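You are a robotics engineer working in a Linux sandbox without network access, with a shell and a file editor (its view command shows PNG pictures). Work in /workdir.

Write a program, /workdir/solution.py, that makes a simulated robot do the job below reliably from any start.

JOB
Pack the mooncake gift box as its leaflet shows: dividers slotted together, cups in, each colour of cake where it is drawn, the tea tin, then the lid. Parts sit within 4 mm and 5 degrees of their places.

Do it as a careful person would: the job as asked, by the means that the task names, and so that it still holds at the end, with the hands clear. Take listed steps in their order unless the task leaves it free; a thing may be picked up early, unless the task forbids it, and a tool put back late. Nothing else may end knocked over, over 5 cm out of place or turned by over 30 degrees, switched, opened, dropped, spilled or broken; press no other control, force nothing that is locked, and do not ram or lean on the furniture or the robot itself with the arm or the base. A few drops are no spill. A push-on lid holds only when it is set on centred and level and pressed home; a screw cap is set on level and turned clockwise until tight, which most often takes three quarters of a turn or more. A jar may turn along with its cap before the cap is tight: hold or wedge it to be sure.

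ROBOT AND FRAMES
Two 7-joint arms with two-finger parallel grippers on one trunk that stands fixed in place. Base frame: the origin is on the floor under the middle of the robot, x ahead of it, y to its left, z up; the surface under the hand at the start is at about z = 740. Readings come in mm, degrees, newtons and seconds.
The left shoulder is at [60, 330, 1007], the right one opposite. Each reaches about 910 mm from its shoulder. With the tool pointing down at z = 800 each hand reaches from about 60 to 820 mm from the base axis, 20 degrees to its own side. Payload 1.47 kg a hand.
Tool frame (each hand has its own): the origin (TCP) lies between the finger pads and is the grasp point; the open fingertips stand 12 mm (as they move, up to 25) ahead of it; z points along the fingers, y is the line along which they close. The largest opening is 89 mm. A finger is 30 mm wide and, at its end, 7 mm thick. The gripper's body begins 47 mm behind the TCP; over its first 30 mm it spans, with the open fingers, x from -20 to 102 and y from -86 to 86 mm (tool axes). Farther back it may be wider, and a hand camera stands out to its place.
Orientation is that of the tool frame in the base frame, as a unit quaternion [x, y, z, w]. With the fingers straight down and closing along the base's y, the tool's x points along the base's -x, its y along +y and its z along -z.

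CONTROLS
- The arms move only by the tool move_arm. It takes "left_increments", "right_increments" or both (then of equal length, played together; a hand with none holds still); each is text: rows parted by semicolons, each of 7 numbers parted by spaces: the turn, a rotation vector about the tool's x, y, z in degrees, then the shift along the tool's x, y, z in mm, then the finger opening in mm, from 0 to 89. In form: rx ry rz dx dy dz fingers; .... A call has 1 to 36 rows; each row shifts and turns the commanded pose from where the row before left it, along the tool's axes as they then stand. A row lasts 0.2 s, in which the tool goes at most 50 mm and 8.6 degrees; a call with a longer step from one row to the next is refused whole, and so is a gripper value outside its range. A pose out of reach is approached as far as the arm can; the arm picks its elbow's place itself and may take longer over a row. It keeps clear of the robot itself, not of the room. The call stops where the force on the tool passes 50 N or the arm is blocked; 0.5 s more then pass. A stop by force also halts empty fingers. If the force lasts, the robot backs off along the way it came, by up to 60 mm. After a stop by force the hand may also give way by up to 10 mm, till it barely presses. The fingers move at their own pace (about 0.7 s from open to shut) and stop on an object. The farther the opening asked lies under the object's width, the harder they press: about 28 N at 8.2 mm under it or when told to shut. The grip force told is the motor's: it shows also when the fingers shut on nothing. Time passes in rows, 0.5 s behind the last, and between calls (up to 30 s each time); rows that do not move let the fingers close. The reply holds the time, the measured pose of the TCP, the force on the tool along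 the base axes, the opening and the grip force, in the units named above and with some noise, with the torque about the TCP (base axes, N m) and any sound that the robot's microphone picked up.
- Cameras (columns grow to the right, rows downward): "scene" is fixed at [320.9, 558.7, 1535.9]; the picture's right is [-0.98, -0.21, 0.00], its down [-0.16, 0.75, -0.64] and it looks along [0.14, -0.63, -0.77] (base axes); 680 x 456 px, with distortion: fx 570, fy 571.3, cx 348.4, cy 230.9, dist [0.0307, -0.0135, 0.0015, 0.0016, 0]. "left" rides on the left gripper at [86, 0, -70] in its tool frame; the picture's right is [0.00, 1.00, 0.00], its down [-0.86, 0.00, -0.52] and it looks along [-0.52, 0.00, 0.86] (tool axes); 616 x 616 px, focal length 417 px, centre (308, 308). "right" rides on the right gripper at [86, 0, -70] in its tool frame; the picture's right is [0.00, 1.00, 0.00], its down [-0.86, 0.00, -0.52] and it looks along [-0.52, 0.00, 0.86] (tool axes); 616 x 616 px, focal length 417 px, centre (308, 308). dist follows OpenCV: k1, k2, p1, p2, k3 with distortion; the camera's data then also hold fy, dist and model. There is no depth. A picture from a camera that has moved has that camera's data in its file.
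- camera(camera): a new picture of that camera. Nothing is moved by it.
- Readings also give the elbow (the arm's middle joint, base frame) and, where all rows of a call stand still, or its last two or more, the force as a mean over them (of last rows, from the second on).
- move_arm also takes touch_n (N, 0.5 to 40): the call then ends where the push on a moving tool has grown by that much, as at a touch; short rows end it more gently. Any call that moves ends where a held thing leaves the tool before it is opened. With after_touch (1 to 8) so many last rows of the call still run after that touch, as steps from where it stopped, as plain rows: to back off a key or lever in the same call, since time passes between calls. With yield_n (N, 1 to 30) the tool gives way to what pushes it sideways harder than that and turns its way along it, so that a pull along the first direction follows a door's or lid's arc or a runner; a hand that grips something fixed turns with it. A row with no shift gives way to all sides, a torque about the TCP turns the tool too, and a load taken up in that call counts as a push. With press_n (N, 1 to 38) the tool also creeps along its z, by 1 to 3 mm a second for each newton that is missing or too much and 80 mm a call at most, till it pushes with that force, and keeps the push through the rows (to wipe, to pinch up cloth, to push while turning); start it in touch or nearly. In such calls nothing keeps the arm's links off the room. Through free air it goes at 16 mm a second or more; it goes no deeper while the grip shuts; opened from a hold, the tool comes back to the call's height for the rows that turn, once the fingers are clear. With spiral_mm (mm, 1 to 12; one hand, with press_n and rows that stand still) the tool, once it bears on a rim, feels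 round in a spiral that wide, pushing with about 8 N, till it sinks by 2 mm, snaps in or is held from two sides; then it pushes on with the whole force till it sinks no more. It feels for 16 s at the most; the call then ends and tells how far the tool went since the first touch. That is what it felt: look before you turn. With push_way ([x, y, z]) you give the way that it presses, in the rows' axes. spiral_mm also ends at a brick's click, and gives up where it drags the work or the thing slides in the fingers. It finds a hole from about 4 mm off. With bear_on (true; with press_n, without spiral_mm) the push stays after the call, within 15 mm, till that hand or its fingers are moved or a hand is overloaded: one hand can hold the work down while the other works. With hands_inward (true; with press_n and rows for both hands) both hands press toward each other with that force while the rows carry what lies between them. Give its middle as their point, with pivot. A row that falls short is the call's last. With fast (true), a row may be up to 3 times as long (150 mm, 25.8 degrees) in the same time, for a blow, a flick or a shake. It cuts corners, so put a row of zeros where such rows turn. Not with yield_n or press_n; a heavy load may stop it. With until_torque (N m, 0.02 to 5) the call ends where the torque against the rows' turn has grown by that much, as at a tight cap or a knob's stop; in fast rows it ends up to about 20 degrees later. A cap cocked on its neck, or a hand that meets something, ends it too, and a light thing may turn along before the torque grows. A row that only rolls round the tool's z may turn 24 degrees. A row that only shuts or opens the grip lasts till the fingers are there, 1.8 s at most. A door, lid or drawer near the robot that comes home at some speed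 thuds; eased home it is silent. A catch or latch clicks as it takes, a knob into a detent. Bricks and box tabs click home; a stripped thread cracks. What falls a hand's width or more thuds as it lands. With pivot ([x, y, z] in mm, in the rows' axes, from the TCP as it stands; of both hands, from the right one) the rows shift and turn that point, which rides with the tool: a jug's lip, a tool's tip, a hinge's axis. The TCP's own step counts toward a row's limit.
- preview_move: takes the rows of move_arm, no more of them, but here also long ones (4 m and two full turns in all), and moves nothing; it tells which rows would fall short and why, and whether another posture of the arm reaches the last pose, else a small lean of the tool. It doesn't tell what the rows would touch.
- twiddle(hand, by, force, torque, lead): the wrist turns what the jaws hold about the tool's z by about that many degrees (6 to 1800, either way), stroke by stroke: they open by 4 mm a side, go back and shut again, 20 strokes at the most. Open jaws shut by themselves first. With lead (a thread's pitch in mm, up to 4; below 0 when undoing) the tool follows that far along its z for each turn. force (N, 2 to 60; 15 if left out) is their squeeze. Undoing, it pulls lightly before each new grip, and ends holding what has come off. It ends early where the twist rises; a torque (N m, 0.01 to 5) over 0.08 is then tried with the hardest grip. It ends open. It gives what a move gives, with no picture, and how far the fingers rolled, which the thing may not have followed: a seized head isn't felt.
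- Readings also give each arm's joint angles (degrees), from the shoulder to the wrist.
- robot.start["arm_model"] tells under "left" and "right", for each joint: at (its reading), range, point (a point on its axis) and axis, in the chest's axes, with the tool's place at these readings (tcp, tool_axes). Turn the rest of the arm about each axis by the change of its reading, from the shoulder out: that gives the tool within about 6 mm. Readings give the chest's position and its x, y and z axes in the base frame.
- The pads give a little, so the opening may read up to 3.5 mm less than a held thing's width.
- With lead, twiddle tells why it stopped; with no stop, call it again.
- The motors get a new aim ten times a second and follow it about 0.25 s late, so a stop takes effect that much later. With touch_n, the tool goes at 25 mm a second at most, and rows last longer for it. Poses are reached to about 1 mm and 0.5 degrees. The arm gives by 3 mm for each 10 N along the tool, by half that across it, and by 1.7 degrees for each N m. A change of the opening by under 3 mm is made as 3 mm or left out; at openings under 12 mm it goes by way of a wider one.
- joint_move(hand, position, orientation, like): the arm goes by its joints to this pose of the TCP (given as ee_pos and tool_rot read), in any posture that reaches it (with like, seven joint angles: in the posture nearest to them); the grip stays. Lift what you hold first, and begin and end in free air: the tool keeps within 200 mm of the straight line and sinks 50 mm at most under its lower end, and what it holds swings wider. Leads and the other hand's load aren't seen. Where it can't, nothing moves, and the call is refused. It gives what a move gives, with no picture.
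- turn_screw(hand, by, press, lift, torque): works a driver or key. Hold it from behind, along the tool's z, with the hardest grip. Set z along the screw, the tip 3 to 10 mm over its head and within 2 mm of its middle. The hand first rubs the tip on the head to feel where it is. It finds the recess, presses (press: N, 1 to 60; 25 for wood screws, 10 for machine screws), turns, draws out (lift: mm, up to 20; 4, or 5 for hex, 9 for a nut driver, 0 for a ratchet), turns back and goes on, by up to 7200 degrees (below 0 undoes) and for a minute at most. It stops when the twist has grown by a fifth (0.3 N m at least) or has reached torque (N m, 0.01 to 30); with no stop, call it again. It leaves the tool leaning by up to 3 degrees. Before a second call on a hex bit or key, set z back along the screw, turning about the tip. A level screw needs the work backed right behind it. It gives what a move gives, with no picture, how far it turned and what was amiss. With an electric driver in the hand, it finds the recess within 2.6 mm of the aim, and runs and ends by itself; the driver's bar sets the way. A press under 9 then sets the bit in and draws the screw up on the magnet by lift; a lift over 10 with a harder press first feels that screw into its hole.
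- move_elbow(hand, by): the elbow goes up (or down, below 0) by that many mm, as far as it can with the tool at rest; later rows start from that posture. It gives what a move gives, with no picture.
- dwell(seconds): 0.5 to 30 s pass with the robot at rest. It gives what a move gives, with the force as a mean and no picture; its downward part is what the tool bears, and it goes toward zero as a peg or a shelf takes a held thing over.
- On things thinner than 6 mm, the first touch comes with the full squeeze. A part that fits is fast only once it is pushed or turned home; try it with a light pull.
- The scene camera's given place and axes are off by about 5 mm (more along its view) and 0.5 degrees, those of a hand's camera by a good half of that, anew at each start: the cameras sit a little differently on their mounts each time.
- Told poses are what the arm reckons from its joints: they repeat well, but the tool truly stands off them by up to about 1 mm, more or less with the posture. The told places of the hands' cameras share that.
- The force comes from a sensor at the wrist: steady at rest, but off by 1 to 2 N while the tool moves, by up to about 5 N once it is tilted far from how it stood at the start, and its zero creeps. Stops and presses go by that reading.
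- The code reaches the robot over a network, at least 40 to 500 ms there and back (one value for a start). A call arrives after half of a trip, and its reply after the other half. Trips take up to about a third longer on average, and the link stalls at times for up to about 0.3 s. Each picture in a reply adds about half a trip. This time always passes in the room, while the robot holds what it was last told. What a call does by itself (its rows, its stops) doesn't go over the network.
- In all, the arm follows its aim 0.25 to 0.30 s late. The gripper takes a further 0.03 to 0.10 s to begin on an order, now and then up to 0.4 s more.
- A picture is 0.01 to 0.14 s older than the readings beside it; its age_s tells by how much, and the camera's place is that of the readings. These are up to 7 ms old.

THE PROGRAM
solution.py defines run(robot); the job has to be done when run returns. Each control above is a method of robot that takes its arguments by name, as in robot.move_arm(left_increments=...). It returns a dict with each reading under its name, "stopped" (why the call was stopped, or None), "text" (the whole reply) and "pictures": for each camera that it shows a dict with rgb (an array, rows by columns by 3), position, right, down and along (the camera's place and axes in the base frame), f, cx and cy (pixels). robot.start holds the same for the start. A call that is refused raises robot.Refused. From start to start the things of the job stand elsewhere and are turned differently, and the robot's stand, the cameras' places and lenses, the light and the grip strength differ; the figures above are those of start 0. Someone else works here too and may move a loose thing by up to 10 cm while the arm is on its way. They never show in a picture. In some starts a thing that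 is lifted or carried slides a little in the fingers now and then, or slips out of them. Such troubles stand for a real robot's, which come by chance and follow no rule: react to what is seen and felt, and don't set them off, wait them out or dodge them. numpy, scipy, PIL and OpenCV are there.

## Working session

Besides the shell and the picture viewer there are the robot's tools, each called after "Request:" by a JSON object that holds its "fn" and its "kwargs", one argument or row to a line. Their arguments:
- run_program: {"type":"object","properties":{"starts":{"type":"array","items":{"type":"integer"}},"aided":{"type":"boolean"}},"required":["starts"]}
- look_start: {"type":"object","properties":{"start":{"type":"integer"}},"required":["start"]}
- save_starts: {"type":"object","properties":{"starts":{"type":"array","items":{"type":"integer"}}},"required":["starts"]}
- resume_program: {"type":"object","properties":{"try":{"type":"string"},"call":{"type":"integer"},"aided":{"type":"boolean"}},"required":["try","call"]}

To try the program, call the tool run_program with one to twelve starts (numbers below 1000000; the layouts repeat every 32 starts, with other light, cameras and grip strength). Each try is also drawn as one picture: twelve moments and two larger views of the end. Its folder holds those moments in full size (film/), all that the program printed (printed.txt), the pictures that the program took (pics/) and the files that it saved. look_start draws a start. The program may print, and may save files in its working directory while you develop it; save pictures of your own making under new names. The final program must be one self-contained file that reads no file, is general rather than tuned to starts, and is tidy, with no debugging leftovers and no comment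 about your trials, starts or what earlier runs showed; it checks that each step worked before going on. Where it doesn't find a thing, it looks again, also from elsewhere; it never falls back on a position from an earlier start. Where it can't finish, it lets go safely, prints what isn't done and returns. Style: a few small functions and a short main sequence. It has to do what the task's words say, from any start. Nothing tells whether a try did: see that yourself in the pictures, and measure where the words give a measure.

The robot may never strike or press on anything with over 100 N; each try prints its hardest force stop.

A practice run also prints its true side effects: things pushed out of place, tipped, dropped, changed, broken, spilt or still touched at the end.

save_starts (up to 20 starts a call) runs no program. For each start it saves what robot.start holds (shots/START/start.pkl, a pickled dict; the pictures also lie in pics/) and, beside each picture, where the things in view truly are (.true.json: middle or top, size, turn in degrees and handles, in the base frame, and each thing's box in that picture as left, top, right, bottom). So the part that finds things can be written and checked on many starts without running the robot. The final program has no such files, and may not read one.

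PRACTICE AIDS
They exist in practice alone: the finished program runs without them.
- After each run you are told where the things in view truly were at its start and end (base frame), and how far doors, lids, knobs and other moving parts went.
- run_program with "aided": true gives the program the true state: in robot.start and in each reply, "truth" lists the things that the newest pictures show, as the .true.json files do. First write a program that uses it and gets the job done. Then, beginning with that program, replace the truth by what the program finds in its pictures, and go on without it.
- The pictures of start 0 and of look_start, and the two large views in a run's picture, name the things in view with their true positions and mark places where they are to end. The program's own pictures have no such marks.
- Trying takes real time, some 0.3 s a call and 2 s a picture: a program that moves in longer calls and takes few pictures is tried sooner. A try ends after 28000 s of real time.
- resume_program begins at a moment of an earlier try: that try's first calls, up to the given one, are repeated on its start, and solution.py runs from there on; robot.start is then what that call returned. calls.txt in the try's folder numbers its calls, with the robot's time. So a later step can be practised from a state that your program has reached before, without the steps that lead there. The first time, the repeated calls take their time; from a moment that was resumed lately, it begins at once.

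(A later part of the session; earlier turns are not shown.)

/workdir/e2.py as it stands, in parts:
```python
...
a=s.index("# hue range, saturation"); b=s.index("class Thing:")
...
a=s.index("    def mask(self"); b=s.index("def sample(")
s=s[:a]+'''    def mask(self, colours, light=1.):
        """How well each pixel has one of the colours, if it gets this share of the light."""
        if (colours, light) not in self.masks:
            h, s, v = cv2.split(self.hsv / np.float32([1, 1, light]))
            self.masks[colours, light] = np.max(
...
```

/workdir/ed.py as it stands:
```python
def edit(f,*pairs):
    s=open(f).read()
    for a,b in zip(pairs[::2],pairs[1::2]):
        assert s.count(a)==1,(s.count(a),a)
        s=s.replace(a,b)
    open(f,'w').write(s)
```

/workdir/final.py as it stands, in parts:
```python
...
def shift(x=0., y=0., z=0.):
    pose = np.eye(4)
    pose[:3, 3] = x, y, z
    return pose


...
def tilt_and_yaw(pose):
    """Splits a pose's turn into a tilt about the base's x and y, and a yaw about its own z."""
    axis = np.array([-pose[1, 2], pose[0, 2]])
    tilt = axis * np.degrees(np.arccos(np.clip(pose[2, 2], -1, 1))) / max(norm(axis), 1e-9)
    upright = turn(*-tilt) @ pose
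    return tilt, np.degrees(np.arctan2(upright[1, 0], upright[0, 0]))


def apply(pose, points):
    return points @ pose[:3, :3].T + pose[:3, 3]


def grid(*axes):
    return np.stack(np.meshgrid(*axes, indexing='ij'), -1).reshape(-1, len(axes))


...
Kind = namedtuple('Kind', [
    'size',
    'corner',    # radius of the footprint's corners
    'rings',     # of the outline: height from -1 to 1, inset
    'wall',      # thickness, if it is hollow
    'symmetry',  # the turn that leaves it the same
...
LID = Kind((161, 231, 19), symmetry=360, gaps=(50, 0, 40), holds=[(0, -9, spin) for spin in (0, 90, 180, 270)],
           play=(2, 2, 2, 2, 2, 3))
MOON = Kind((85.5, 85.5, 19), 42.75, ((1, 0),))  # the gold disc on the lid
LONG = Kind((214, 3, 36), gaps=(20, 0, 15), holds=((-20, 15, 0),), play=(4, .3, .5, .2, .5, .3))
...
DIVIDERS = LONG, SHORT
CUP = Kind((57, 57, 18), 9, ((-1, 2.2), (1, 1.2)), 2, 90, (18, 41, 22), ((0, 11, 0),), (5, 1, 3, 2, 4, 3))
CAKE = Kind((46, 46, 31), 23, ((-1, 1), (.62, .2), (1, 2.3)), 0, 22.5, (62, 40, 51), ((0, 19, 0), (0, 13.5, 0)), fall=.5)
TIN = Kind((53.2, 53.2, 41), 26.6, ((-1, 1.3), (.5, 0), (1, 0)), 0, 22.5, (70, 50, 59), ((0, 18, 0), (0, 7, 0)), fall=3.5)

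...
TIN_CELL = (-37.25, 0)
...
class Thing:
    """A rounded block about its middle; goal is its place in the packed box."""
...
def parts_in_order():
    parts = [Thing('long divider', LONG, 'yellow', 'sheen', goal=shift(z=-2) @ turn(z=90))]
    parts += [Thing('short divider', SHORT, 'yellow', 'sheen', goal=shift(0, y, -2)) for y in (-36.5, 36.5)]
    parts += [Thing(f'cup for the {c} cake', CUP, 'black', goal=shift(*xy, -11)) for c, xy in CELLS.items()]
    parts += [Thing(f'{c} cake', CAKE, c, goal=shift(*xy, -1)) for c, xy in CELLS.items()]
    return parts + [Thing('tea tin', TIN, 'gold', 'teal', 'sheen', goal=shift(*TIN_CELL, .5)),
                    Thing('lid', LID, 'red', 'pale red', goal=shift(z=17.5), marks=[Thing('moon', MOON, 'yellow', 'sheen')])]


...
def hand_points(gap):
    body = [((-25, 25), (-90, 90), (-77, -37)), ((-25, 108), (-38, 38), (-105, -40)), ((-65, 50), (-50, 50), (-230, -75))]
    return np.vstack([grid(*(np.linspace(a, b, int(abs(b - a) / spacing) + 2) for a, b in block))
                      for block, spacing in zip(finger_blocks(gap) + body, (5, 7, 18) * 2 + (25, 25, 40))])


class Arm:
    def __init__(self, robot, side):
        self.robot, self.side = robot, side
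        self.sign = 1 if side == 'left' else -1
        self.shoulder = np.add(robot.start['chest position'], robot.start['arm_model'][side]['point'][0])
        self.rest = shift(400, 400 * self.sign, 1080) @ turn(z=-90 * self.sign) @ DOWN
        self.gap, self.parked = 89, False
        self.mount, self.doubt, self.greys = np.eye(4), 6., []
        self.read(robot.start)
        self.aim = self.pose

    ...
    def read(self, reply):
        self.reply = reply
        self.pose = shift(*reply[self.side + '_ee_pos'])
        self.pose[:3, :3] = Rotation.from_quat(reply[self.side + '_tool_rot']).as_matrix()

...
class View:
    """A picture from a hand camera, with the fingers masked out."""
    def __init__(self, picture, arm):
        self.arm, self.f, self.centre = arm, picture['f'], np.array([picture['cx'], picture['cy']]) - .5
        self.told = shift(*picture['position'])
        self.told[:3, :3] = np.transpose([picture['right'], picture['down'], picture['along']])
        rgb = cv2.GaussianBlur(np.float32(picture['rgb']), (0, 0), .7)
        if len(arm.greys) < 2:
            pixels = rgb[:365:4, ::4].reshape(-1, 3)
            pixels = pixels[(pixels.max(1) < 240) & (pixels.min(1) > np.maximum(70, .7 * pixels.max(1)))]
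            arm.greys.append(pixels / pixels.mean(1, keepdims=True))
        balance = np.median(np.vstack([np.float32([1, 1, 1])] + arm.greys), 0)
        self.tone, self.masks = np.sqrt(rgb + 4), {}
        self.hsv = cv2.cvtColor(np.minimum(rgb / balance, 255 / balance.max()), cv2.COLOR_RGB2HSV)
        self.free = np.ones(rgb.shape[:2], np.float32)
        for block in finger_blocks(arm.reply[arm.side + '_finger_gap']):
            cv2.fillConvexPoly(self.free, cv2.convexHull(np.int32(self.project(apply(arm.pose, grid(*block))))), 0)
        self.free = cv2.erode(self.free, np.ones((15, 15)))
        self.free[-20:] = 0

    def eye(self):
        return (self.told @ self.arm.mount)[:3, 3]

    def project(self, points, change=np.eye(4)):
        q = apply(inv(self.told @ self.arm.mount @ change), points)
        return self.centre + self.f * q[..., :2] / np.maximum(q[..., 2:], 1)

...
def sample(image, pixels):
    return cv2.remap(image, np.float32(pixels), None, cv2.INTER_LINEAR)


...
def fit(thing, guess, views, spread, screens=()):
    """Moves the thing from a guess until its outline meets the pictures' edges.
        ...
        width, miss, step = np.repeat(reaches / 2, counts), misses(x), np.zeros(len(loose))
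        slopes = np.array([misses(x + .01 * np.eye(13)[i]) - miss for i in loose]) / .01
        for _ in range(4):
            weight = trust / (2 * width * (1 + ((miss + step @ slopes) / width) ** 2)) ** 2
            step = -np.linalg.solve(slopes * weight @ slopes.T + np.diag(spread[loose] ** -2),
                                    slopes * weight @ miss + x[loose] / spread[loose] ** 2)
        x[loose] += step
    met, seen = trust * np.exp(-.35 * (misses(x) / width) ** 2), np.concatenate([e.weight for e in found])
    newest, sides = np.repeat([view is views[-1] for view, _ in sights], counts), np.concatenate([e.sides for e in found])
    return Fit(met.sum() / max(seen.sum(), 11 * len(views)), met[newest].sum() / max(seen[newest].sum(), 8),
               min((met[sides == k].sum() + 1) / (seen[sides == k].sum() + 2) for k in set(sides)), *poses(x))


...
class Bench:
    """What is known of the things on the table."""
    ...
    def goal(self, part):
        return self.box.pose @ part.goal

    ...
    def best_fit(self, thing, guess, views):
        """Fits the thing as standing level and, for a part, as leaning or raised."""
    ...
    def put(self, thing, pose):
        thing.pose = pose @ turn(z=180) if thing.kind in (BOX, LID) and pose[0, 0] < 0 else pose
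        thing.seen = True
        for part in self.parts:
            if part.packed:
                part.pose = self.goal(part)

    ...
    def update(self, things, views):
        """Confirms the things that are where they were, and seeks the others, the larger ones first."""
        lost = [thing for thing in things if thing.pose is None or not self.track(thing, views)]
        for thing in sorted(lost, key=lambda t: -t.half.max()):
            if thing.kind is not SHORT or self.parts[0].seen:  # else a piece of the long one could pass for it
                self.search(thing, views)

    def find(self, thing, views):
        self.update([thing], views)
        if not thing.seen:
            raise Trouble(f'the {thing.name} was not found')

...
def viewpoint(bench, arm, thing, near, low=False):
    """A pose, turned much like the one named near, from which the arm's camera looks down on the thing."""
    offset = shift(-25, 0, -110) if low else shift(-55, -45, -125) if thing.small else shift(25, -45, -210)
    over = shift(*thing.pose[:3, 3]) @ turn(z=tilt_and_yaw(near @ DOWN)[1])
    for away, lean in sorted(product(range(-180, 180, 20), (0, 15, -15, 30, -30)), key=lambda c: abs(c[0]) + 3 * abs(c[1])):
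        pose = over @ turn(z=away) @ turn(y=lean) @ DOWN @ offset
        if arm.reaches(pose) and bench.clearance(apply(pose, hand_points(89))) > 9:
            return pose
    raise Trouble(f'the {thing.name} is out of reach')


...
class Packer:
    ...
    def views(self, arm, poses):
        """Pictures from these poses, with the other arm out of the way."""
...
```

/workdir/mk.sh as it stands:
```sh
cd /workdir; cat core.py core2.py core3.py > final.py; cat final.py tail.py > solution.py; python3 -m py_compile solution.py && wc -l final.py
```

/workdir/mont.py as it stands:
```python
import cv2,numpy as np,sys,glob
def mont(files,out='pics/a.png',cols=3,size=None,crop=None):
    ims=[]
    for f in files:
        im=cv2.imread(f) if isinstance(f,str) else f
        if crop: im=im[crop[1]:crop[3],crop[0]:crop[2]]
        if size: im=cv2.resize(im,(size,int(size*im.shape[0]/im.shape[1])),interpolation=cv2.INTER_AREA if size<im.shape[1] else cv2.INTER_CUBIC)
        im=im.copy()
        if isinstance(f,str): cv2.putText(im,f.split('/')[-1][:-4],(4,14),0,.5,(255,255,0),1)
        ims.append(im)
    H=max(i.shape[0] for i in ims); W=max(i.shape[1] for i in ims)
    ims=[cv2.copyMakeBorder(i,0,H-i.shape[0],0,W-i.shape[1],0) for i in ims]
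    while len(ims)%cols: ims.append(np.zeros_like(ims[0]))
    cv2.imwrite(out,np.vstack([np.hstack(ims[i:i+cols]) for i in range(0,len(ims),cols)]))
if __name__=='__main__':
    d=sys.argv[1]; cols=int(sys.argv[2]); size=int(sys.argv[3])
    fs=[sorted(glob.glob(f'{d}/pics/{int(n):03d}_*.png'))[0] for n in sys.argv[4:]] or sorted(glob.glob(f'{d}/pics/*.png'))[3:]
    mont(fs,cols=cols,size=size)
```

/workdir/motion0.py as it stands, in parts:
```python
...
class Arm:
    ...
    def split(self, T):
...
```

Request:
{"fn": "run_program", "kwargs": {
  "starts": [1,56],
  "aided": true
}}

```text
start 1: the program ran to its end; ended at 256 s after 155 calls; force stops 0; side effects: none; picture: runs/030_start1/film.png
truly, at the start (base frame, mm): long divider middle [550.0, 258.0, 770.0], turned -90.0 degrees; short divider middle [460.0, 259.0, 770.0], turned -90.0 degrees; short divider middle [505.0, 258.0, 770.0], turned -90.0 degrees; cake cup middle [693.0, 52.0, 761.0], turned -90.0 degrees; mooncake middle [570.0, -349.0, 767.0], turned 83.0 degrees; cake cup middle [725.0, -93.0, 761.0], turned 170.0 degrees; mooncake middle [571.0, -193.0, 767.0], turned 162.0 degrees; cake cup middle [763.0, -374.0, 758.0], turned 80.0 degrees; mooncake middle [765.0, -282.0, 767.0], turned 82.0 degrees; cake cup middle [652.0, -215.0, 761.0], turned 127.0 degrees; mooncake middle [467.0, -316.0, 767.0], turned -34.0 degrees; cake cup middle [656.0, -330.0, 761.0], turned -99.0 degrees; mooncake middle [431.0, -33.0, 767.0], turned -178.0 degrees; tea tin middle [481.0, -236.0, 772.0], turned -90.0 degrees; mooncake box lid middle [675.0, 242.0, 774.0], turned -90.0 degrees; mooncake box middle [543.0, 8.0, 776.0], turned -90.0 degrees
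truly, at the end (base frame, mm): long divider middle [550.0, 258.0, 770.0], turned -90.0 degrees; short divider middle [460.0, 259.0, 770.0], turned -90.0 degrees; short divider middle [505.0, 258.0, 770.0], turned -90.0 degrees; cake cup middle [693.0, 52.0, 761.0], turned -90.0 degrees; mooncake middle [570.0, -349.0, 767.0], turned 83.0 degrees; cake cup middle [725.0, -93.0, 761.0], turned 170.0 degrees; mooncake middle [571.0, -193.0, 767.0], turned 162.0 degrees; mooncake middle [765.0, -282.0, 767.0], turned 82.0 degrees; cake cup middle [652.0, -215.0, 761.0], turned 127.0 degrees; mooncake middle [467.0, -316.0, 767.0], turned -34.0 degrees; mooncake middle [431.0, -33.0, 767.0], turned -178.0 degrees; tea tin middle [481.0, -236.0, 772.0], turned -91.0 degrees; mooncake box lid middle [675.0, 242.0, 774.0], turned -90.0 degrees; mooncake box middle [543.0, 8.0, 776.0], turned -90.0 degrees; mooncake board middle [598.0, 8.0, 751.0], turned -90.0 degrees

start 56: the program ran to its end; ended at 223 s after 156 calls; force stops 0; side effects: none; picture: runs/030_start56/film.png
truly, at the start (base frame, mm): long divider middle [592.0, 211.0, 770.0], turned -91.0 degrees; short divider middle [502.0, 213.0, 770.0], turned -91.0 degrees; short divider middle [547.0, 212.0, 770.0], turned -91.0 degrees; cake cup middle [461.0, 75.0, 759.0], turned -11.0 degrees; mooncake middle [695.0, -382.0, 767.0], turned 87.0 degrees; cake cup middle [768.0, -95.0, 761.0], turned -48.0 degrees; mooncake middle [481.0, -199.0, 767.0], turned -71.0 degrees; cake cup middle [732.0, -175.0, 761.0], turned -91.0 degrees; mooncake middle [605.0, -284.0, 767.0], turned -51.0 degrees; cake cup middle [700.0, -270.0, 761.0], turned -112.0 degrees; mooncake middle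 [530.0, -396.0, 767.0], turned -90.0 degrees; cake cup middle [769.0, -392.0, 761.0], turned -160.0 degrees; mooncake middle [606.0, -204.0, 767.0], turned -11.0 degrees; tea tin middle [520.0, -283.0, 772.0], turned -91.0 degrees; mooncake box lid middle [716.0, 195.0, 774.0], turned -91.0 degrees; mooncake box middle [583.0, -38.0, 776.0], turned -91.0 degrees
truly, at the end (base frame, mm): long divider middle [592.0, 211.0, 770.0], turned -91.0 degrees; short divider middle [502.0, 213.0, 770.0], turned -91.0 degrees; short divider middle [547.0, 212.0, 770.0], turned -91.0 degrees; cake cup middle [460.0, 75.0, 758.0], turned -10.0 degrees; mooncake middle [695.0, -382.0, 767.0], turned 86.0 degrees; cake cup middle [768.0, -95.0, 761.0], turned -48.0 degrees; mooncake middle [481.0, -199.0, 767.0], turned -71.0 degrees; cake cup middle [732.0, -175.0, 761.0], turned -91.0 degrees; mooncake middle [605.0, -284.0, 767.0], turned -51.0 degrees; cake cup middle [700.0, -270.0, 761.0], turned -112.0 degrees; mooncake middle [530.0, -396.0, 767.0], turned -90.0 degrees; cake cup middle [769.0, -392.0, 761.0], turned -160.0 degrees; mooncake middle [606.0, -204.0, 767.0], turned -11.0 degrees; tea tin middle [520.0, -284.0, 772.0], turned -93.0 degrees; mooncake box lid middle [716.0, 195.0, 774.0], turned -91.0 degrees; mooncake box middle [583.0, -38.0, 776.0], turned -91.0 degrees
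```

```bash
cd /workdir && paste runs/030_start1/log.txt runs/030_start56/log.txt; cat runs/030_start*/printed.txt
```

```text
max 28.1 53.5	max 28.2 53.6
62 51 52 18.3>18.2 15.6>15.6	62 51 52 16.1>15.5 15.7>15.5
62 50 51 18.6>18.1 18.3>18.3	62 50 51 18.3>18.6 18.5>18.3
62 50.7 51 18.7>18.5 18.3>19.0	62 50.7 51 18.2>18.4 18.7>18.0
62 49 51 15.7>16.7 18.7>18.3	62 49 51 16.3>16.4 16.4>17.1
62 47.5 51 16.2>15.9 17.3>16.9	62 47.5 51 16.8>16.3 16.8>16.7
62 40 51 17.1>16.8 16.9>16.9	62 40 51 17.1>17.0 17.0>16.4
70 51 52 18.1>18.0 18.1>17.7	70 51 52 15.5>15.8 18.3>18.1
70 50 51 18.3>17.9 18.2>18.3	70 50 51 18.0>18.7 18.2>18.7
70 50.7 51 18.4>18.0 18.3>17.9	70 50.7 51 18.2>18.4 17.8>18.2
70 49 51 16.2>16.3 16.4>16.3	70 49 51 16.8>16.4 17.0>16.8
70 47.5 51 16.7>16.7 17.1>17.0	70 47.5 51 16.5>16.1 16.9>16.8
70 40 51 16.7>17.2 17.7>17.0	70 40 51 16.9>17.0 17.4>16.9
78 51 52 18.0>17.6 15.8>16.3	78 51 52 18.1>18.9 18.9>18.0
78 50 51 18.3>18.1 19.2>18.4	78 50 51 19.1>19.2 18.7>18.6
78 50.7 51 18.5>18.5 17.9>17.8	78 50.7 51 16.7>16.8 18.2>18.5
78 49 51 16.1>16.3 18.7>18.3	78 49 51 18.6>19.1 16.7>16.9
78 47.5 51 16.7>16.6 16.3>16.3	78 47.5 51 16.9>16.8 17.3>16.5
78 40 51 16.7>17.2 17.0>16.6	78 40 51 17.1>16.8 17.5>17.1
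89 51 52 15.8>15.6 15.5>15.6	89 51 52 16.3>16.1 15.6>16.2
89 50 51 18.7>18.5 18.8>18.7	89 50 51 16.6>16.9 16.7>16.6
89 50.7 51 18.2>17.5 18.6>17.9	89 50.7 51 18.9>18.3 19.1>18.6
89 49 51 15.9>16.2 19.0>18.6	89 49 51 16.7>16.9 16.8>16.6
89 47.5 51 16.0>16.8 16.4>16.5	89 47.5 51 17.1>16.6 16.7>15.8
89 40 51 17.1>16.8 16.8>17.2	89 40 51 16.7>17.0 16.9>17.3
```

```bash
cd /workdir && awk 'length>120{print FILENAME": "FNR": "length}' core.py core2.py core3.py; python3 - <<'E'
import ast,collections,re
src=open('/workdir/final.py').read()
t=ast.parse(src)
names=collections.Counter(re.findall(r'[A-Za-z_]\w*',src))
for n in ast.walk(t):
    if isinstance(n,(ast.FunctionDef,ast.ClassDef)) and names[n.name]<2: print('unused',n.name)
    if isinstance(n,ast.Name) and isinstance(n.ctx,ast.Store) and names[n.id]<2: print('unused name',n.id,n.lineno)
    if isinstance(n,ast.Attribute) and isinstance(n.ctx,ast.Store) and names[n.attr]<2: print('unused attr',n.attr,n.lineno)
    if isinstance(n,ast.alias) and names[n.asname or n.name]<2: print('unused import',n.name)
for f in ast.walk(t):
    if isinstance(f,ast.FunctionDef):
        st={n.id for n in ast.walk(f) if isinstance(n,ast.Name) and isinstance(n.ctx,ast.Store)}|{a.arg for a in f.args.args}
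        ld={n.id for n in ast.walk(f) if isinstance(n,ast.Name) and isinstance(n.ctx,ast.Load)}
        if st-ld-{'_','self'}: print(f.name,st-ld)
print(sorted([(f.end_lineno-f.lineno+1,f.name) for f in ast.walk(t) if isinstance(f,ast.FunctionDef)])[-8:])
E
cat ed.py; cat ev.py | head -40
```

```text
core.py: 82: 121
core.py: 83: 122
core.py: 137: 125
core.py: 156: 122
core.py: 399: 122
core2.py: 199: 124
unused run
[(16, 'carry'), (17, '__init__'), (18, 'move'), (19, 'pack'), (21, 'best_fit'), (21, 'candidates'), (28, 'edges'), (36, 'fit')]
def edit(f,*pairs):
    s=open(f).read()
    for a,b in zip(pairs[::2],pairs[1::2]):
        assert s.count(a)==1,(s.count(a),a)
        s=s.replace(a,b)
    open(f,'w').write(s)
import sys,pickle,numpy as np,glob
np.set_printoptions(suppress=True,precision=1,linewidth=200)
G={'long divider':[(0,0)],'short divider':[(0,-36.5),(0,36.5)],'cake cup':[(37.25,-73),(37.25,0),(37.25,73),(-37.25,-73),(-37.25,73)],'tea tin':[(-37.25,0)]}
G['mooncake']=G['cake cup']
Z={'long divider':774,'short divider':774,'cake cup':765,'mooncake':775,'tea tin':776}
def ev(d,verbose):
    rec=pickle.load(open(d+'/rec.pkl','rb'))
    last={}
    box=None
    for i,(n,a,r) in enumerate(rec):
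        tr=r.get('truth') or []
        if n!='camera': continue
        b=[t for t in tr if t['name']=='mooncake box']
        if b: box=b[0]
        if box is None: continue
        yaw=(box['yaw']+45)%90-45; c,s=np.cos(np.radians(yaw)),np.sin(np.radians(yaw))
        for t in tr:
            q=np.subtract(t['centre'],box['centre']); q=np.array([c*q[0]+s*q[1],-s*q[0]+c*q[1]])
            if t['name'] in G and abs(q[0])<76 and abs(q[1])<111 and t['centre'][2]<800:
                k=int(np.argmin([np.linalg.norm(q-g) for g in G[t['name']]]))
                last[t['name'],k]=(i,q-G[t['name']][k],t['centre'][2]-Z[t['name']],t['tilt'],(t['yaw']-yaw+45)%90-45,t['size'])
            if t['name']=='mooncake box lid' and np.linalg.norm(q)<40: last['lid',0]=(i,q,t['centre'][2]-806,t['tilt'],(t['yaw']-yaw+45)%90-45,t['size'])
    worst=max(last.items(),key=lambda kv:np.linalg.norm(kv[1][1]))
    print(d,len(last),'worst',worst[0],np.linalg.norm(worst[1][1]).round(1),'dz',max(abs(v[2]) for v in last.values()),'tilt',max(v[3] for v in last.values()),'yaw',max(abs(v[4]) for k,v in last.items() if k[0] not in('mooncake','tea tin')),
       'all',np.sort([np.linalg.norm(v[1]) for v in last.values()])[::-1][:6])
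    if verbose:
        for k,v in last.items(): print('  ',k,*v)
for p in sys.argv[1].split(','):
    for d in sorted(glob.glob(f'runs/{p}')): ev(d,len(sys.argv)>2)
```

```bash
cd /workdir && python3 - <<'E'
from ed import edit
edit('core.py',
"CAKE = Kind((46, 46, 31), 23, ((-1, 1), (.62, .2), (1, 2.3)), 0, 22.5, (62, 40, 51), ((0, 19, 0), (0, 13.5, 0)), fall=.5)",
"CAKE = Kind((46, 46, 31), corner=23, rings=((-1, 1), (.62, .2), (1, 2.3)), symmetry=22.5,\n            gaps=(62, 40, 51), holds=((0, 19, 0), (0, 13.5, 0)), fall=.5)",
"TIN = Kind((53.2, 53.2, 41), 26.6, ((-1, 1.3), (.5, 0), (1, 0)), 0, 22.5, (70, 50, 59), ((0, 18, 0), (0, 7, 0)), fall=3.5)",
"TIN = Kind((53.2, 53.2, 41), corner=26.6, rings=((-1, 1.3), (.5, 0), (1, 0)), symmetry=22.5,\n           gaps=(70, 50, 59), holds=((0, 18, 0), (0, 7, 0)), fall=3.5)",
"CUP = Kind((57, 57, 18), 9, ((-1, 2.2), (1, 1.2)), 2, 90, (18, 41, 22), ((0, 11, 0),), (5, 1, 3, 2, 4, 3))",
"CUP = Kind((57, 57, 18), corner=9, rings=((-1, 2.2), (1, 1.2)), wall=2, symmetry=90,\n           gaps=(18, 41, 22), holds=((0, 11, 0),), play=(5, 1, 3, 2, 4, 3))",
"MOON = Kind((85.5, 85.5, 19), 42.75, ((1, 0),))","MOON = Kind((85.5, 85.5, 19), corner=42.75, rings=((1, 0),))",
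"""    return parts + [Thing('tea tin', TIN, 'gold', 'teal', 'sheen', goal=shift(*TIN_CELL, .5)),
                    Thing('lid', LID, 'red', 'pale red', goal=shift(z=17.5), marks=[Thing('moon', MOON, 'yellow', 'sheen')])]
""","""    moon = Thing('moon', MOON, 'yellow', 'sheen')
    return parts + [Thing('tea tin', TIN, 'gold', 'teal', 'sheen', goal=shift(*TIN_CELL, .5)),
                    Thing('lid', LID, 'red', 'pale red', goal=shift(z=17.5), marks=[moon])]
""",
"""    body = [((-25, 25), (-90, 90), (-77, -37)), ((-25, 108), (-38, 38), (-105, -40)), ((-65, 50), (-50, 50), (-230, -75))]
""","""    \"\"\"Points all over the fingers, the gripper's body, its camera and the wrist.\"\"\"
    body = [((-25, 25), (-90, 90), (-77, -37)), ((-25, 108), (-38, 38), (-105, -40)),
            ((-65, 50), (-50, 50), (-230, -75))]
""",
"""    newest, sides = np.repeat([view is views[-1] for view, _ in sights], counts), np.concatenate([e.sides for e in found])
""","""    newest = np.repeat([view is views[-1] for view, _ in sights], counts)
    sides = np.concatenate([e.sides for e in found])
""",
"""        self.mount, self.doubt, self.greys = np.eye(4), 6., []
""","""        self.mount, self.doubt = np.eye(4), 6.  # the camera's correction, and how far off it may still see
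        self.greys = []  # pixels for its white balance
""")
edit('core2.py',
"""    for away, lean in sorted(product(range(-180, 180, 20), (0, 15, -15, 30, -30)), key=lambda c: abs(c[0]) + 3 * abs(c[1])):
""","""    turns = product(range(-180, 180, 20), (0, 15, -15, 30, -30))
    for away, lean in sorted(turns, key=lambda c: abs(c[0]) + 3 * abs(c[1])):
""")
E
sh mk.sh && cp final.py solution.py && awk 'length>120' solution.py
```

```text
826 final.py
```

Request:
{"fn": "run_program", "kwargs": {
  "starts": [1000,1001,1002,1003,1004,1005,1006,1007,1008,1009,1010,1011]
}}

```text
start 1000: the program ran to its end; ended at 1215 s after 680 calls; force stops 0; side effects: none; picture: runs/031_start1000/film.png
truly, at the start (base frame, mm): long divider middle [549.0, 221.0, 770.0], turned -88.0 degrees; short divider middle [459.0, 217.0, 770.0], turned -88.0 degrees; short divider middle [504.0, 219.0, 770.0], turned -88.0 degrees; cake cup middle [703.0, 22.0, 761.0], turned -88.0 degrees; mooncake middle [593.0, -353.0, 767.0], turned -88.0 degrees; cake cup middle [728.0, -57.0, 761.0], turned -23.0 degrees; mooncake middle [429.0, -148.0, 763.0], turned 44.0 degrees; cake cup middle [741.0, -160.0, 761.0], turned -113.0 degrees; mooncake middle [600.0, -287.0, 767.0], turned -15.0 degrees; cake cup middle [586.0, -195.0, 761.0], turned -92.0 degrees; mooncake middle [490.0, -384.0, 767.0], turned -134.0 degrees; cake cup middle [762.0, -394.0, 761.0], turned 32.0 degrees; mooncake middle [759.0, -313.0, 767.0], turned -2.0 degrees; tea tin middle [505.0, -277.0, 772.0], turned -88.0 degrees; mooncake box lid middle [675.0, 211.0, 774.0], turned -88.0 degrees; mooncake box middle [555.0, -29.0, 776.0], turned -88.0 degrees
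truly, at the end (base frame, mm): mooncake box lid middle [554.0, -28.0, 806.0], turned -88.0 degrees
yellow cake: stopped in row 5 (right hand): the held thing left the tool; the commanded pose is now the measured one
white cake: stopped in row 9 (right hand): the held thing left the tool; the commanded pose is now the measured one

start 1001: the program ran to its end; ended at 1152 s after 548 calls; force stops 0; side effects: none; picture: runs/031_start1001/film.png
truly, at the start (base frame, mm): long divider middle [470.0, 324.0, 770.0], turned -87.0 degrees; short divider middle [380.0, 319.0, 770.0], turned -87.0 degrees; short divider middle [425.0, 321.0, 770.0], turned -87.0 degrees; cake cup middle [626.0, 127.0, 761.0], turned -87.0 degrees; mooncake middle [520.0, -249.0, 767.0], turned -87.0 degrees; cake cup middle [630.0, 37.0, 761.0], turned -87.0 degrees; mooncake middle [427.0, -94.0, 767.0], turned -67.0 degrees; cake cup middle [673.0, -93.0, 761.0], turned -98.0 degrees; mooncake middle [584.0, -164.0, 767.0], turned 86.0 degrees; cake cup middle [724.0, -174.0, 759.0], turned 73.0 degrees; mooncake middle [435.0, -254.0, 767.0], turned -27.0 degrees; cake cup middle [596.0, -274.0, 761.0], turned 75.0 degrees; mooncake middle [545.0, -97.0, 767.0], turned 9.0 degrees; tea tin middle [431.0, -174.0, 772.0], turned -87.0 degrees; mooncake box lid middle [596.0, 315.0, 774.0], turned -87.0 degrees; mooncake box middle [478.0, 74.0, 776.0], turned -87.0 degrees
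truly, at the end (base frame, mm): mooncake box lid middle [477.0, 72.0, 806.0], turned -86.0 degrees

start 1002: the program ran to its end; ended at 1047 s after 497 calls; force stops 0; side effects: none; picture: runs/031_start1002/film.png
truly, at the start (base frame, mm): long divider middle [497.0, 311.0, 770.0], turned -87.0 degrees; short divider middle [407.0, 305.0, 770.0], turned -87.0 degrees; short divider middle [452.0, 308.0, 770.0], turned -87.0 degrees; cake cup middle [674.0, 119.0, 761.0], turned 22.0 degrees; mooncake middle [485.0, -291.0, 767.0], turned -9.0 degrees; cake cup middle [660.0, 25.0, 761.0], turned -87.0 degrees; mooncake middle [388.0, -73.0, 764.0], turned 168.0 degrees; cake cup middle [665.0, -65.0, 761.0], turned -87.0 degrees; mooncake middle [547.0, -182.0, 767.0], turned -47.0 degrees; cake cup middle [670.0, -154.0, 761.0], turned -87.0 degrees; mooncake middle [396.0, -268.0, 762.0], turned 144.0 degrees; cake cup middle [763.0, -296.0, 759.0], turned -173.0 degrees; mooncake middle [621.0, -254.0, 767.0], turned 121.0 degrees; tea tin middle [544.0, -101.0, 772.0], turned 30.0 degrees; mooncake box lid middle [623.0, 303.0, 774.0], turned -87.0 degrees; mooncake box middle [507.0, 61.0, 776.0], turned -87.0 degrees
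truly, at the end (base frame, mm): mooncake box lid middle [508.0, 59.0, 806.0], turned -86.0 degrees

start 1003: the program ran to its end; ended at 1009 s after 512 calls; force stops 0; side effects: none; picture: runs/031_start1003/film.png
truly, at the start (base frame, mm): long divider middle [617.0, 91.0, 770.0], turned -95.0 degrees; short divider middle [528.0, 99.0, 770.0], turned -95.0 degrees; short divider middle [572.0, 95.0, 770.0], turned -95.0 degrees; cake cup middle [769.0, -120.0, 761.0], turned 62.0 degrees; mooncake middle [616.0, -502.0, 767.0], turned 61.0 degrees; cake cup middle [734.0, -217.0, 761.0], turned -95.0 degrees; mooncake middle [446.0, -314.0, 763.0], turned 126.0 degrees; cake cup middle [706.0, -548.0, 759.0], turned -11.0 degrees; mooncake middle [489.0, -518.0, 767.0], turned -115.0 degrees; cake cup middle [734.0, -324.0, 761.0], turned 39.0 degrees; mooncake middle [452.0, -230.0, 763.0], turned -16.0 degrees; cake cup middle [763.0, -476.0, 761.0], turned 87.0 degrees; mooncake middle [631.0, -328.0, 767.0], turned -90.0 degrees; tea tin middle [467.0, -434.0, 772.0], turned 12.0 degrees; mooncake box lid middle [740.0, 64.0, 774.0], turned -95.0 degrees; mooncake box middle [589.0, -158.0, 776.0], turned -95.0 degrees
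truly, at the end (base frame, mm): mooncake box lid middle [589.0, -159.0, 806.0], turned -95.0 degrees; mooncake box middle [588.0, -159.0, 776.0], turned -95.0 degrees

start 1004: the program ran to its end; ended at 1065 s after 534 calls; force stops 1, the hardest at 50 N; side effects: none; picture: runs/031_start1004/film.png
truly, at the start (base frame, mm): long divider middle [535.0, 194.0, 770.0], turned -87.0 degrees; short divider middle [445.0, 190.0, 770.0], turned -87.0 degrees; short divider middle [490.0, 192.0, 770.0], turned -87.0 degrees; cake cup middle [681.0, 18.0, 761.0], turned 57.0 degrees; mooncake middle [616.0, -407.0, 767.0], turned 129.0 degrees; cake cup middle [694.0, -93.0, 761.0], turned -87.0 degrees; mooncake middle [508.0, -217.0, 767.0], turned 11.0 degrees; cake cup middle [699.0, -183.0, 761.0], turned -87.0 degrees; mooncake middle [579.0, -299.0, 767.0], turned -47.0 degrees; cake cup middle [671.0, -266.0, 761.0], turned -2.0 degrees; mooncake middle [454.0, -418.0, 767.0], turned 65.0 degrees; cake cup middle [778.0, -361.0, 761.0], turned 55.0 degrees; mooncake middle [575.0, -219.0, 767.0], turned -7.0 degrees; tea tin middle [494.0, -303.0, 772.0], turned -87.0 degrees; mooncake box lid middle [661.0, 185.0, 774.0], turned -87.0 degrees; mooncake box middle [542.0, -56.0, 776.0], turned -87.0 degrees
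truly, at the end (base frame, mm): mooncake box lid middle [542.0, -55.0, 806.0], turned -88.0 degrees
cup for the pink cake: the cup for the pink cake is not in the hand

start 1005: the program ran to its end; ended at 1181 s after 633 calls; force stops 0; side effects: none; picture: runs/031_start1005/film.png
truly, at the start (base frame, mm): long divider middle [536.0, 243.0, 770.0], turned -86.0 degrees; short divider middle [446.0, 237.0, 770.0], turned -86.0 degrees; short divider middle [491.0, 240.0, 770.0], turned -86.0 degrees; cake cup middle [670.0, 50.0, 761.0], turned 77.0 degrees; mooncake middle [627.0, -337.0, 767.0], turned 93.0 degrees; cake cup middle [731.0, -51.0, 761.0], turned 79.0 degrees; mooncake middle [498.0, -175.0, 767.0], turned -66.0 degrees; cake cup middle [706.0, -132.0, 761.0], turned -86.0 degrees; mooncake middle [637.0, -224.0, 767.0], turned -157.0 degrees; cake cup middle [712.0, -222.0, 761.0], turned -86.0 degrees; mooncake middle [551.0, -392.0, 763.0], turned 48.0 degrees; cake cup middle [776.0, -348.0, 761.0], turned 48.0 degrees; mooncake middle [611.0, -155.0, 767.0], turned 174.0 degrees; tea tin middle [503.0, -255.0, 772.0], turned -86.0 degrees; mooncake box lid middle [662.0, 236.0, 774.0], turned -86.0 degrees; mooncake box middle [547.0, -7.0, 776.0], turned -86.0 degrees
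truly, at the end (base frame, mm): mooncake box lid middle [548.0, -3.0, 806.0], turned -86.0 degrees
purple cake: stopped in row 1 (right hand): the held thing left the tool; the commanded pose is now the measured one
purple cake: found no steady way to take the purple cake

start 1006: the program ran to its end; ended at 1339 s after 710 calls; force stops 0; side effects: none; picture: runs/031_start1006/film.png
truly, at the start (base frame, mm): long divider middle [570.0, 250.0, 770.0], turned -96.0 degrees; short divider middle [480.0, 260.0, 770.0], turned -96.0 degrees; short divider middle [525.0, 255.0, 770.0], turned -96.0 degrees; cake cup middle [691.0, 30.0, 761.0], turned -96.0 degrees; mooncake middle [569.0, -359.0, 767.0], turned 109.0 degrees; cake cup middle [707.0, -61.0, 761.0], turned -154.0 degrees; mooncake middle [485.0, -377.0, 763.0], turned 5.0 degrees; cake cup middle [670.0, -149.0, 761.0], turned -96.0 degrees; mooncake middle [582.0, -278.0, 767.0], turned 148.0 degrees; cake cup middle [729.0, -347.0, 760.0], turned 70.0 degrees; mooncake middle [419.0, -355.0, 767.0], turned -15.0 degrees; cake cup middle [686.0, -245.0, 761.0], turned -158.0 degrees; mooncake middle [543.0, -164.0, 767.0], turned -16.0 degrees; tea tin middle [449.0, -234.0, 772.0], turned -96.0 degrees; mooncake box lid middle [692.0, 221.0, 774.0], turned -96.0 degrees; mooncake box middle [536.0, 2.0, 776.0], turned -96.0 degrees
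truly, at the end (base frame, mm): mooncake box lid middle [537.0, 2.0, 806.0], turned -96.0 degrees
cup for the purple cake: found no steady way to take the cup for the purple cake
cup for the purple cake: found no steady way to take the cup for the purple cake
cup for the purple cake: found no steady way to take the cup for the purple cake
cup for the purple cake: found no steady way to take the cup for the purple cake
cup for the purple cake: found no steady way to take the cup for the purple cake

start 1007: the program ran to its end; ended at 949 s after 509 calls; force stops 0; side effects: none; picture: runs/031_start1007/film.png
truly, at the start (base frame, mm): long divider middle [485.0, 267.0, 770.0], turned -92.0 degrees; short divider middle [395.0, 270.0, 770.0], turned -92.0 degrees; short divider middle [440.0, 268.0, 770.0], turned -92.0 degrees; cake cup middle [623.0, 57.0, 761.0], turned -92.0 degrees; mooncake middle [458.0, -352.0, 767.0], turned -49.0 degrees; cake cup middle [620.0, -33.0, 761.0], turned -92.0 degrees; mooncake middle [335.0, -151.0, 762.0], turned 95.0 degrees; cake cup middle [617.0, -123.0, 761.0], turned -92.0 degrees; mooncake middle [500.0, -260.0, 767.0], turned -110.0 degrees; cake cup middle [614.0, -213.0, 761.0], turned -92.0 degrees; mooncake middle [367.0, -364.0, 763.0], turned -139.0 degrees; cake cup middle [645.0, -301.0, 761.0], turned -111.0 degrees; mooncake middle [424.0, -208.0, 767.0], turned 76.0 degrees; tea tin middle [336.0, -246.0, 769.0], turned -62.0 degrees; mooncake box lid middle [610.0, 248.0, 774.0], turned -92.0 degrees; mooncake box middle [472.0, 17.0, 776.0], turned -92.0 degrees
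truly, at the end (base frame, mm): mooncake box lid middle [472.0, 18.0, 806.0], turned -92.0 degrees

start 1008: the program ran to its end; ended at 947 s after 507 calls; force stops 0; side effects: none; picture: runs/031_start1008/film.png
truly, at the start (base frame, mm): long divider middle [503.0, 267.0, 770.0], turned -97.0 degrees; short divider middle [414.0, 277.0, 770.0], turned -97.0 degrees; short divider middle [459.0, 272.0, 770.0], turned -97.0 degrees; cake cup middle [651.0, 42.0, 761.0], turned 128.0 degrees; mooncake middle [501.0, -334.0, 767.0], turned 89.0 degrees; cake cup middle [614.0, -42.0, 761.0], turned -97.0 degrees; mooncake middle [351.0, 75.0, 765.0], turned 160.0 degrees; cake cup middle [615.0, -135.0, 761.0], turned -59.0 degrees; mooncake middle [467.0, -227.0, 767.0], turned -57.0 degrees; cake cup middle [549.0, -215.0, 761.0], turned -172.0 degrees; mooncake middle [360.0, -355.0, 763.0], turned -6.0 degrees; cake cup middle [635.0, -332.0, 761.0], turned 115.0 degrees; mooncake middle [476.0, -147.0, 767.0], turned -17.0 degrees; tea tin middle [382.0, -217.0, 772.0], turned -97.0 degrees; mooncake box lid middle [626.0, 238.0, 774.0], turned -97.0 degrees; mooncake box middle [470.0, 19.0, 776.0], turned -97.0 degrees
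truly, at the end (base frame, mm): mooncake box lid middle [469.0, 22.0, 806.0], turned -96.0 degrees

start 1009: the program ran to its end; ended at 979 s after 490 calls; force stops 0; side effects: none; picture: runs/031_start1009/film.png
truly, at the start (base frame, mm): long divider middle [484.0, 267.0, 770.0], turned -87.0 degrees; short divider middle [394.0, 263.0, 770.0], turned -87.0 degrees; short divider middle [439.0, 265.0, 770.0], turned -87.0 degrees; cake cup middle [647.0, 92.0, 761.0], turned 34.0 degrees; mooncake middle [568.0, -303.0, 767.0], turned 54.0 degrees; cake cup middle [638.0, -6.0, 761.0], turned -2.0 degrees; mooncake middle [439.0, -150.0, 767.0], turned -67.0 degrees; cake cup middle [629.0, -102.0, 761.0], turned 142.0 degrees; mooncake middle [547.0, -228.0, 767.0], turned 110.0 degrees; cake cup middle [639.0, -194.0, 761.0], turned 114.0 degrees; mooncake middle [401.0, -316.0, 767.0], turned 41.0 degrees; cake cup middle [695.0, -329.0, 761.0], turned -104.0 degrees; mooncake middle [524.0, -146.0, 767.0], turned -7.0 degrees; tea tin middle [443.0, -230.0, 772.0], turned -87.0 degrees; mooncake box lid middle [610.0, 259.0, 774.0], turned -87.0 degrees; mooncake box middle [491.0, 17.0, 776.0], turned -87.0 degrees
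truly, at the end (base frame, mm): mooncake box lid middle [491.0, 17.0, 806.0], turned -87.0 degrees; staff t-shirt middle [687.0, 560.0, 784.0], its own corners (two of the hem, then the upper outer ends) [[593.0, 547.0, 744.0], [696.0, 580.0, 742.0], [613.0, 427.0, 752.0], [615.0, 617.0, 741.0]], the middle of its top edge [799.0, 533.0, 745.0], 12% lying open

start 1010: the program ran to its end; ended at 935 s after 471 calls; force stops 0; side effects: none; picture: runs/031_start1010/film.png
truly, at the start (base frame, mm): long divider middle [461.0, 200.0, 770.0], turned -90.0 degrees; short divider middle [371.0, 200.0, 770.0], turned -90.0 degrees; short divider middle [416.0, 200.0, 770.0], turned -90.0 degrees; cake cup middle [624.0, -8.0, 761.0], turned -93.0 degrees; mooncake middle [675.0, -402.0, 767.0], turned -165.0 degrees; cake cup middle [606.0, -95.0, 761.0], turned -90.0 degrees; mooncake middle [349.0, -207.0, 767.0], turned -6.0 degrees; cake cup middle [471.0, -392.0, 761.0], turned -117.0 degrees; mooncake middle [481.0, -295.0, 767.0], turned -50.0 degrees; cake cup middle [586.0, -182.0, 761.0], turned 3.0 degrees; mooncake middle [384.0, -430.0, 764.0], turned -74.0 degrees; cake cup middle [593.0, -336.0, 761.0], turned -53.0 degrees; mooncake middle [506.0, -212.0, 767.0], turned 89.0 degrees; tea tin middle [327.0, -322.0, 768.0], turned -77.0 degrees; mooncake box lid middle [586.0, 185.0, 774.0], turned -90.0 degrees; mooncake box middle [456.0, -50.0, 776.0], turned -90.0 degrees
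truly, at the end (base frame, mm): mooncake box lid middle [457.0, -52.0, 806.0], turned -90.0 degrees; staff t-shirt middle [678.0, 482.0, 784.0], its own corners (two of the hem, then the upper outer ends) [[583.0, 474.0, 744.0], [688.0, 501.0, 742.0], [597.0, 353.0, 752.0], [608.0, 542.0, 741.0]], the middle of its top edge [789.0, 450.0, 745.0], 12% lying open

start 1011: the program ran to its end; ended at 1043 s after 552 calls; force stops 0; side effects: none; picture: runs/031_start1011/film.png
truly, at the start (base frame, mm): long divider middle [516.0, 365.0, 770.0], turned -85.0 degrees; short divider middle [426.0, 357.0, 770.0], turned -85.0 degrees; short divider middle [471.0, 361.0, 770.0], turned -85.0 degrees; cake cup middle [678.0, 173.0, 761.0], turned -85.0 degrees; mooncake middle [585.0, -206.0, 767.0], turned -85.0 degrees; cake cup middle [686.0, 83.0, 761.0], turned -85.0 degrees; mooncake middle [527.0, -50.0, 767.0], turned -50.0 degrees; cake cup middle [785.0, -210.0, 761.0], turned 100.0 degrees; mooncake middle [610.0, -128.0, 767.0], turned -70.0 degrees; cake cup middle [720.0, -80.0, 761.0], turned 87.0 degrees; mooncake middle [509.0, -242.0, 767.0], turned 159.0 degrees; cake cup middle [709.0, -186.0, 761.0], turned -85.0 degrees; mooncake middle [670.0, -1.0, 767.0], turned -33.0 degrees; tea tin middle [533.0, -130.0, 772.0], turned 9.0 degrees; mooncake box lid middle [642.0, 361.0, 774.0], turned -85.0 degrees; mooncake box middle [532.0, 115.0, 776.0], turned -85.0 degrees
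truly, at the end (base frame, mm): mooncake box lid middle [532.0, 116.0, 806.0], turned -85.0 degrees; mooncake box middle [532.0, 115.0, 776.0], turned -85.0 degrees
```

```bash
cd /workdir && cat sh.py; ls runs/031_start1004/pics | tail -12 | tr '\n' ' '; cat runs/031_start1004/pics/$(ls runs/031_start1004/pics | grep json | tail -1) | head -c 600; echo; ls runs/031_start1004; grep -vn "move_arm$\|camera$\|joint_move$" runs/031_start1004/calls.txt | head
```

```text
"""sh.py size cols RUN:pic ...  raw pictures"""
import sys,glob
from mont import *
ims=[]
for a in sys.argv[3:]:
    r,ns=a.split(':'); F=sorted(glob.glob(f'runs/{r}/pics/*.png'),key=lambda f:int(f.split('/')[-1].split('_')[0]))
    for n in ns.split(','):
        im=np.uint8(255*(cv2.imread(F[int(n)])/255.)**.75); cv2.putText(im,f'{r} p{n}',(4,22),0,.8,(255,255,0),2); ims.append(im)
mont(ims,cols=int(sys.argv[2]),size=int(sys.argv[1]))
559_left.json 559_left.png 562_left.json 562_left.png 564_left.json 564_left.png 573_left.json 573_left.png 582_left.json 582_left.png 584_left.json 584_left.png {"position": [492.8, 52.4, 1074.3], "right": [0.9992, 0.0403, 0.0033], "down": [0.0326, -0.8538, 0.5197], "along": [0.0238, -0.5192, -0.8544], "f": 417.0, "cx": 308.0, "cy": 308.0, "age_s": 0.028}
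calls.txt
film
film.png
pics
printed.txt
solution.py
```

```bash
cd /workdir && cat > vf.py <<'E'
"""vf.py RUNGLOB: measures the packed box in the last open-box pictures of (unaided) runs; sheet -> pics/a.png"""
import sys,glob,json,types
from final import *
from mont import mont
np.set_printoptions(suppress=True,precision=1,linewidth=200)
CAM=np.eye(4); CAM[:3,:3]=np.transpose([[0,1,0],[-.8552,0,-.5183],[-.5183,0,.8552]]); CAM[:3,3]=86,0,-70
def load(d):
    F=sorted(glob.glob(d+'/pics/*.png'),key=lambda f:int(f.split('/')[-1].split('_')[0]))[3:]
    arms={s:types.SimpleNamespace(side=s,mount=np.eye(4),doubt=6.,greys=[],reply={s+'_finger_gap':89}) for s in('left','right')}
    def view(i):
        f=F[i]; p=json.load(open(f[:-3]+'json')); p['rgb']=cv2.imread(f)[...,::-1]
        a=arms[f.split('_')[-1][:-4]]; T=shift(*p['position']); T[:3,:3]=np.transpose([p['right'],p['down'],p['along']])
        a.pose=T@inv(CAM); v=View(p,a); v.bgr=cv2.imread(f); return v
    return F,view
def check(d):
    F,view=load(d); b=Bench(); V=[view(i) for i in range(4)]
    b.find(b.board,V); b.update([b.lid],V); b.find(b.box,V)
    for k in (4,10):
        V=[view(i) for i in range(k,k+6)]; a=V[0].arm
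        for _ in 0,1:
            f=fit(b.box,b.box.pose,V,(10,10,0,0,0,5,9,9,9,.9,.9,.9)); b.put(b.box,f.pose); a.mount,a.doubt=a.mount@f.mount,0
    first=b.box.pose; L=[view(i) for i in range(len(F)-16,len(F))]
    good=[]
    for v in L[:-3]:
        px=v.project(apply(first,b.box.points))
        if px.min()>5 and px.max()<610 and v.eye()[2]>1020: good.append(v)
    good=good[-6:]
    b.put(b.box,fit(b.box,first,good,(10,10,0,0,0,5)).pose)
    for p in b.parts[:-1]: p.pose=b.goal(p); p.seen=True
    res=[]
    for p in b.parts[:-1]:
        f=b.best_fit(p,p.pose,good); m=inv(b.goal(p))@f.pose; t,y=tilt_and_yaw(m)
        res.append((p.name,f.score,norm(m[:3,3]*([0,1,1] if p.kind in DIVIDERS else 1)),norm(t),abs((y+45)%90-45)*(p.kind.symmetry>=90)))
    b.lid.pose=b.goal(b.lid); f=b.best_fit(b.lid,b.lid.pose,L[-2:]); m=inv(b.goal(b.lid))@f.pose; t,y=tilt_and_yaw(m)
    res.append(('lid',f.score,norm(m[:3,3]),norm(t),abs(y)))
    R=np.array([r[1:] for r in res])
    print(d[5:],len(good),'box',b.box.pose[:2,3],'div',R[:3,1].max().round(1),'cups',R[3:8,1].max().round(1),'cakes',R[8:13,1].max().round(1),'tin',R[13,1].round(1),'lid',R[14,1].round(1),
          'tilt',R[:,2].max().round(1),'yaw',R[:,3].max().round(1),'minscore',R[:3,0].min().round(2),R[3:8,0].min().round(2),R[8:,0].min().round(2),flush=True)
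    for r in res:
        if r[2]>3.5 or r[3]>4 or r[4]>4: print('    !!',r[0],np.array(r[1:]).round(2))
    v=min(good,key=lambda v:norm(v.eye()[:2]-b.box.pose[:2,3]))
    xs,ys=np.arange(95,-95,-.55),np.arange(125,-125,-.55)
    im=np.uint8(255*(sample(v.bgr,v.project(apply(b.box.pose,grid(xs,ys,[16]).reshape(len(xs),len(ys),3))))/255.)**.7)
    cv2.putText(im,d.split('start')[1],(4,20),0,.7,(255,255,0),2); return im
ims=[check(d) for p in sys.argv[1].split(',') for d in sorted(glob.glob('runs/'+p))]
ims+=[ims[0]*0]*(-len(ims)%4)
cv2.imwrite('pics/a.png',np.vstack([np.hstack(ims[i:i+4]) for i in range(0,len(ims),4)]))
E
time python3 vf.py '031_*'
```

```text
031_start1000 6 box [555.1 -28.8] div 0.2 cups 1.3 cakes 1.1 tin 0.2 lid 0.2 tilt 0.0 yaw 2.1 minscore 0.55 0.43 0.68
031_start1001 6 box [477.3  70.9] div 0.3 cups 1.5 cakes 1.2 tin 1.1 lid 0.6 tilt 0.0 yaw 0.8 minscore 0.54 0.46 0.76
031_start1002 6 box [508.3  59.7] div 0.9 cups 1.3 cakes 1.7 tin 1.1 lid 0.1 tilt 0.0 yaw 0.7 minscore 0.55 0.45 0.35
031_start1003 5 box [ 589.2 -158.1] div 0.8 cups 2.3 cakes 1.2 tin 1.3 lid 0.1 tilt 0.0 yaw 0.5 minscore 0.6 0.51 0.82
031_start1004 6 box [541.9 -55.8] div 0.6 cups 1.6 cakes 1.0 tin 0.8 lid 0.6 tilt 0.0 yaw 2.7 minscore 0.55 0.42 0.78
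031_start1005 6 box [547.8  -2.3] div 0.6 cups 1.4 cakes 3.1 tin 0.6 lid 0.6 tilt 0.0 yaw 0.7 minscore 0.55 0.39 0.68
031_start1006 6 box [536.3   1.7] div 0.7 cups 1.2 cakes 0.7 tin 1.0 lid 0.9 tilt 0.0 yaw 1.0 minscore 0.52 0.42 0.75
031_start1007 6 box [472.   19.8] div 0.3 cups 1.6 cakes 1.5 tin 1.8 lid 0.2 tilt 0.0 yaw 1.4 minscore 0.58 0.5 0.46
031_start1008 6 box [469.2  20.7] div 1.1 cups 1.8 cakes 1.3 tin 0.5 lid 0.4 tilt 0.0 yaw 0.5 minscore 0.58 0.42 0.79
031_start1009 6 box [490.8  16.2] div 0.6 cups 1.6 cakes 1.6 tin 0.3 lid 0.6 tilt 0.0 yaw 0.5 minscore 0.48 0.45 0.73
031_start1010 6 box [456.5 -50.7] div 0.4 cups 1.2 cakes 1.9 tin 0.4 lid 0.8 tilt 0.0 yaw 0.6 minscore 0.59 0.49 0.44
031_start1011 6 box [531.9 114.9] div 0.4 cups 1.5 cakes 0.9 tin 1.2 lid 0.5 tilt 0.0 yaw 1.0 minscore 0.44 0.45 0.77
real	3m57.514s
user	3m46.980s
sys	0m5.990s
```

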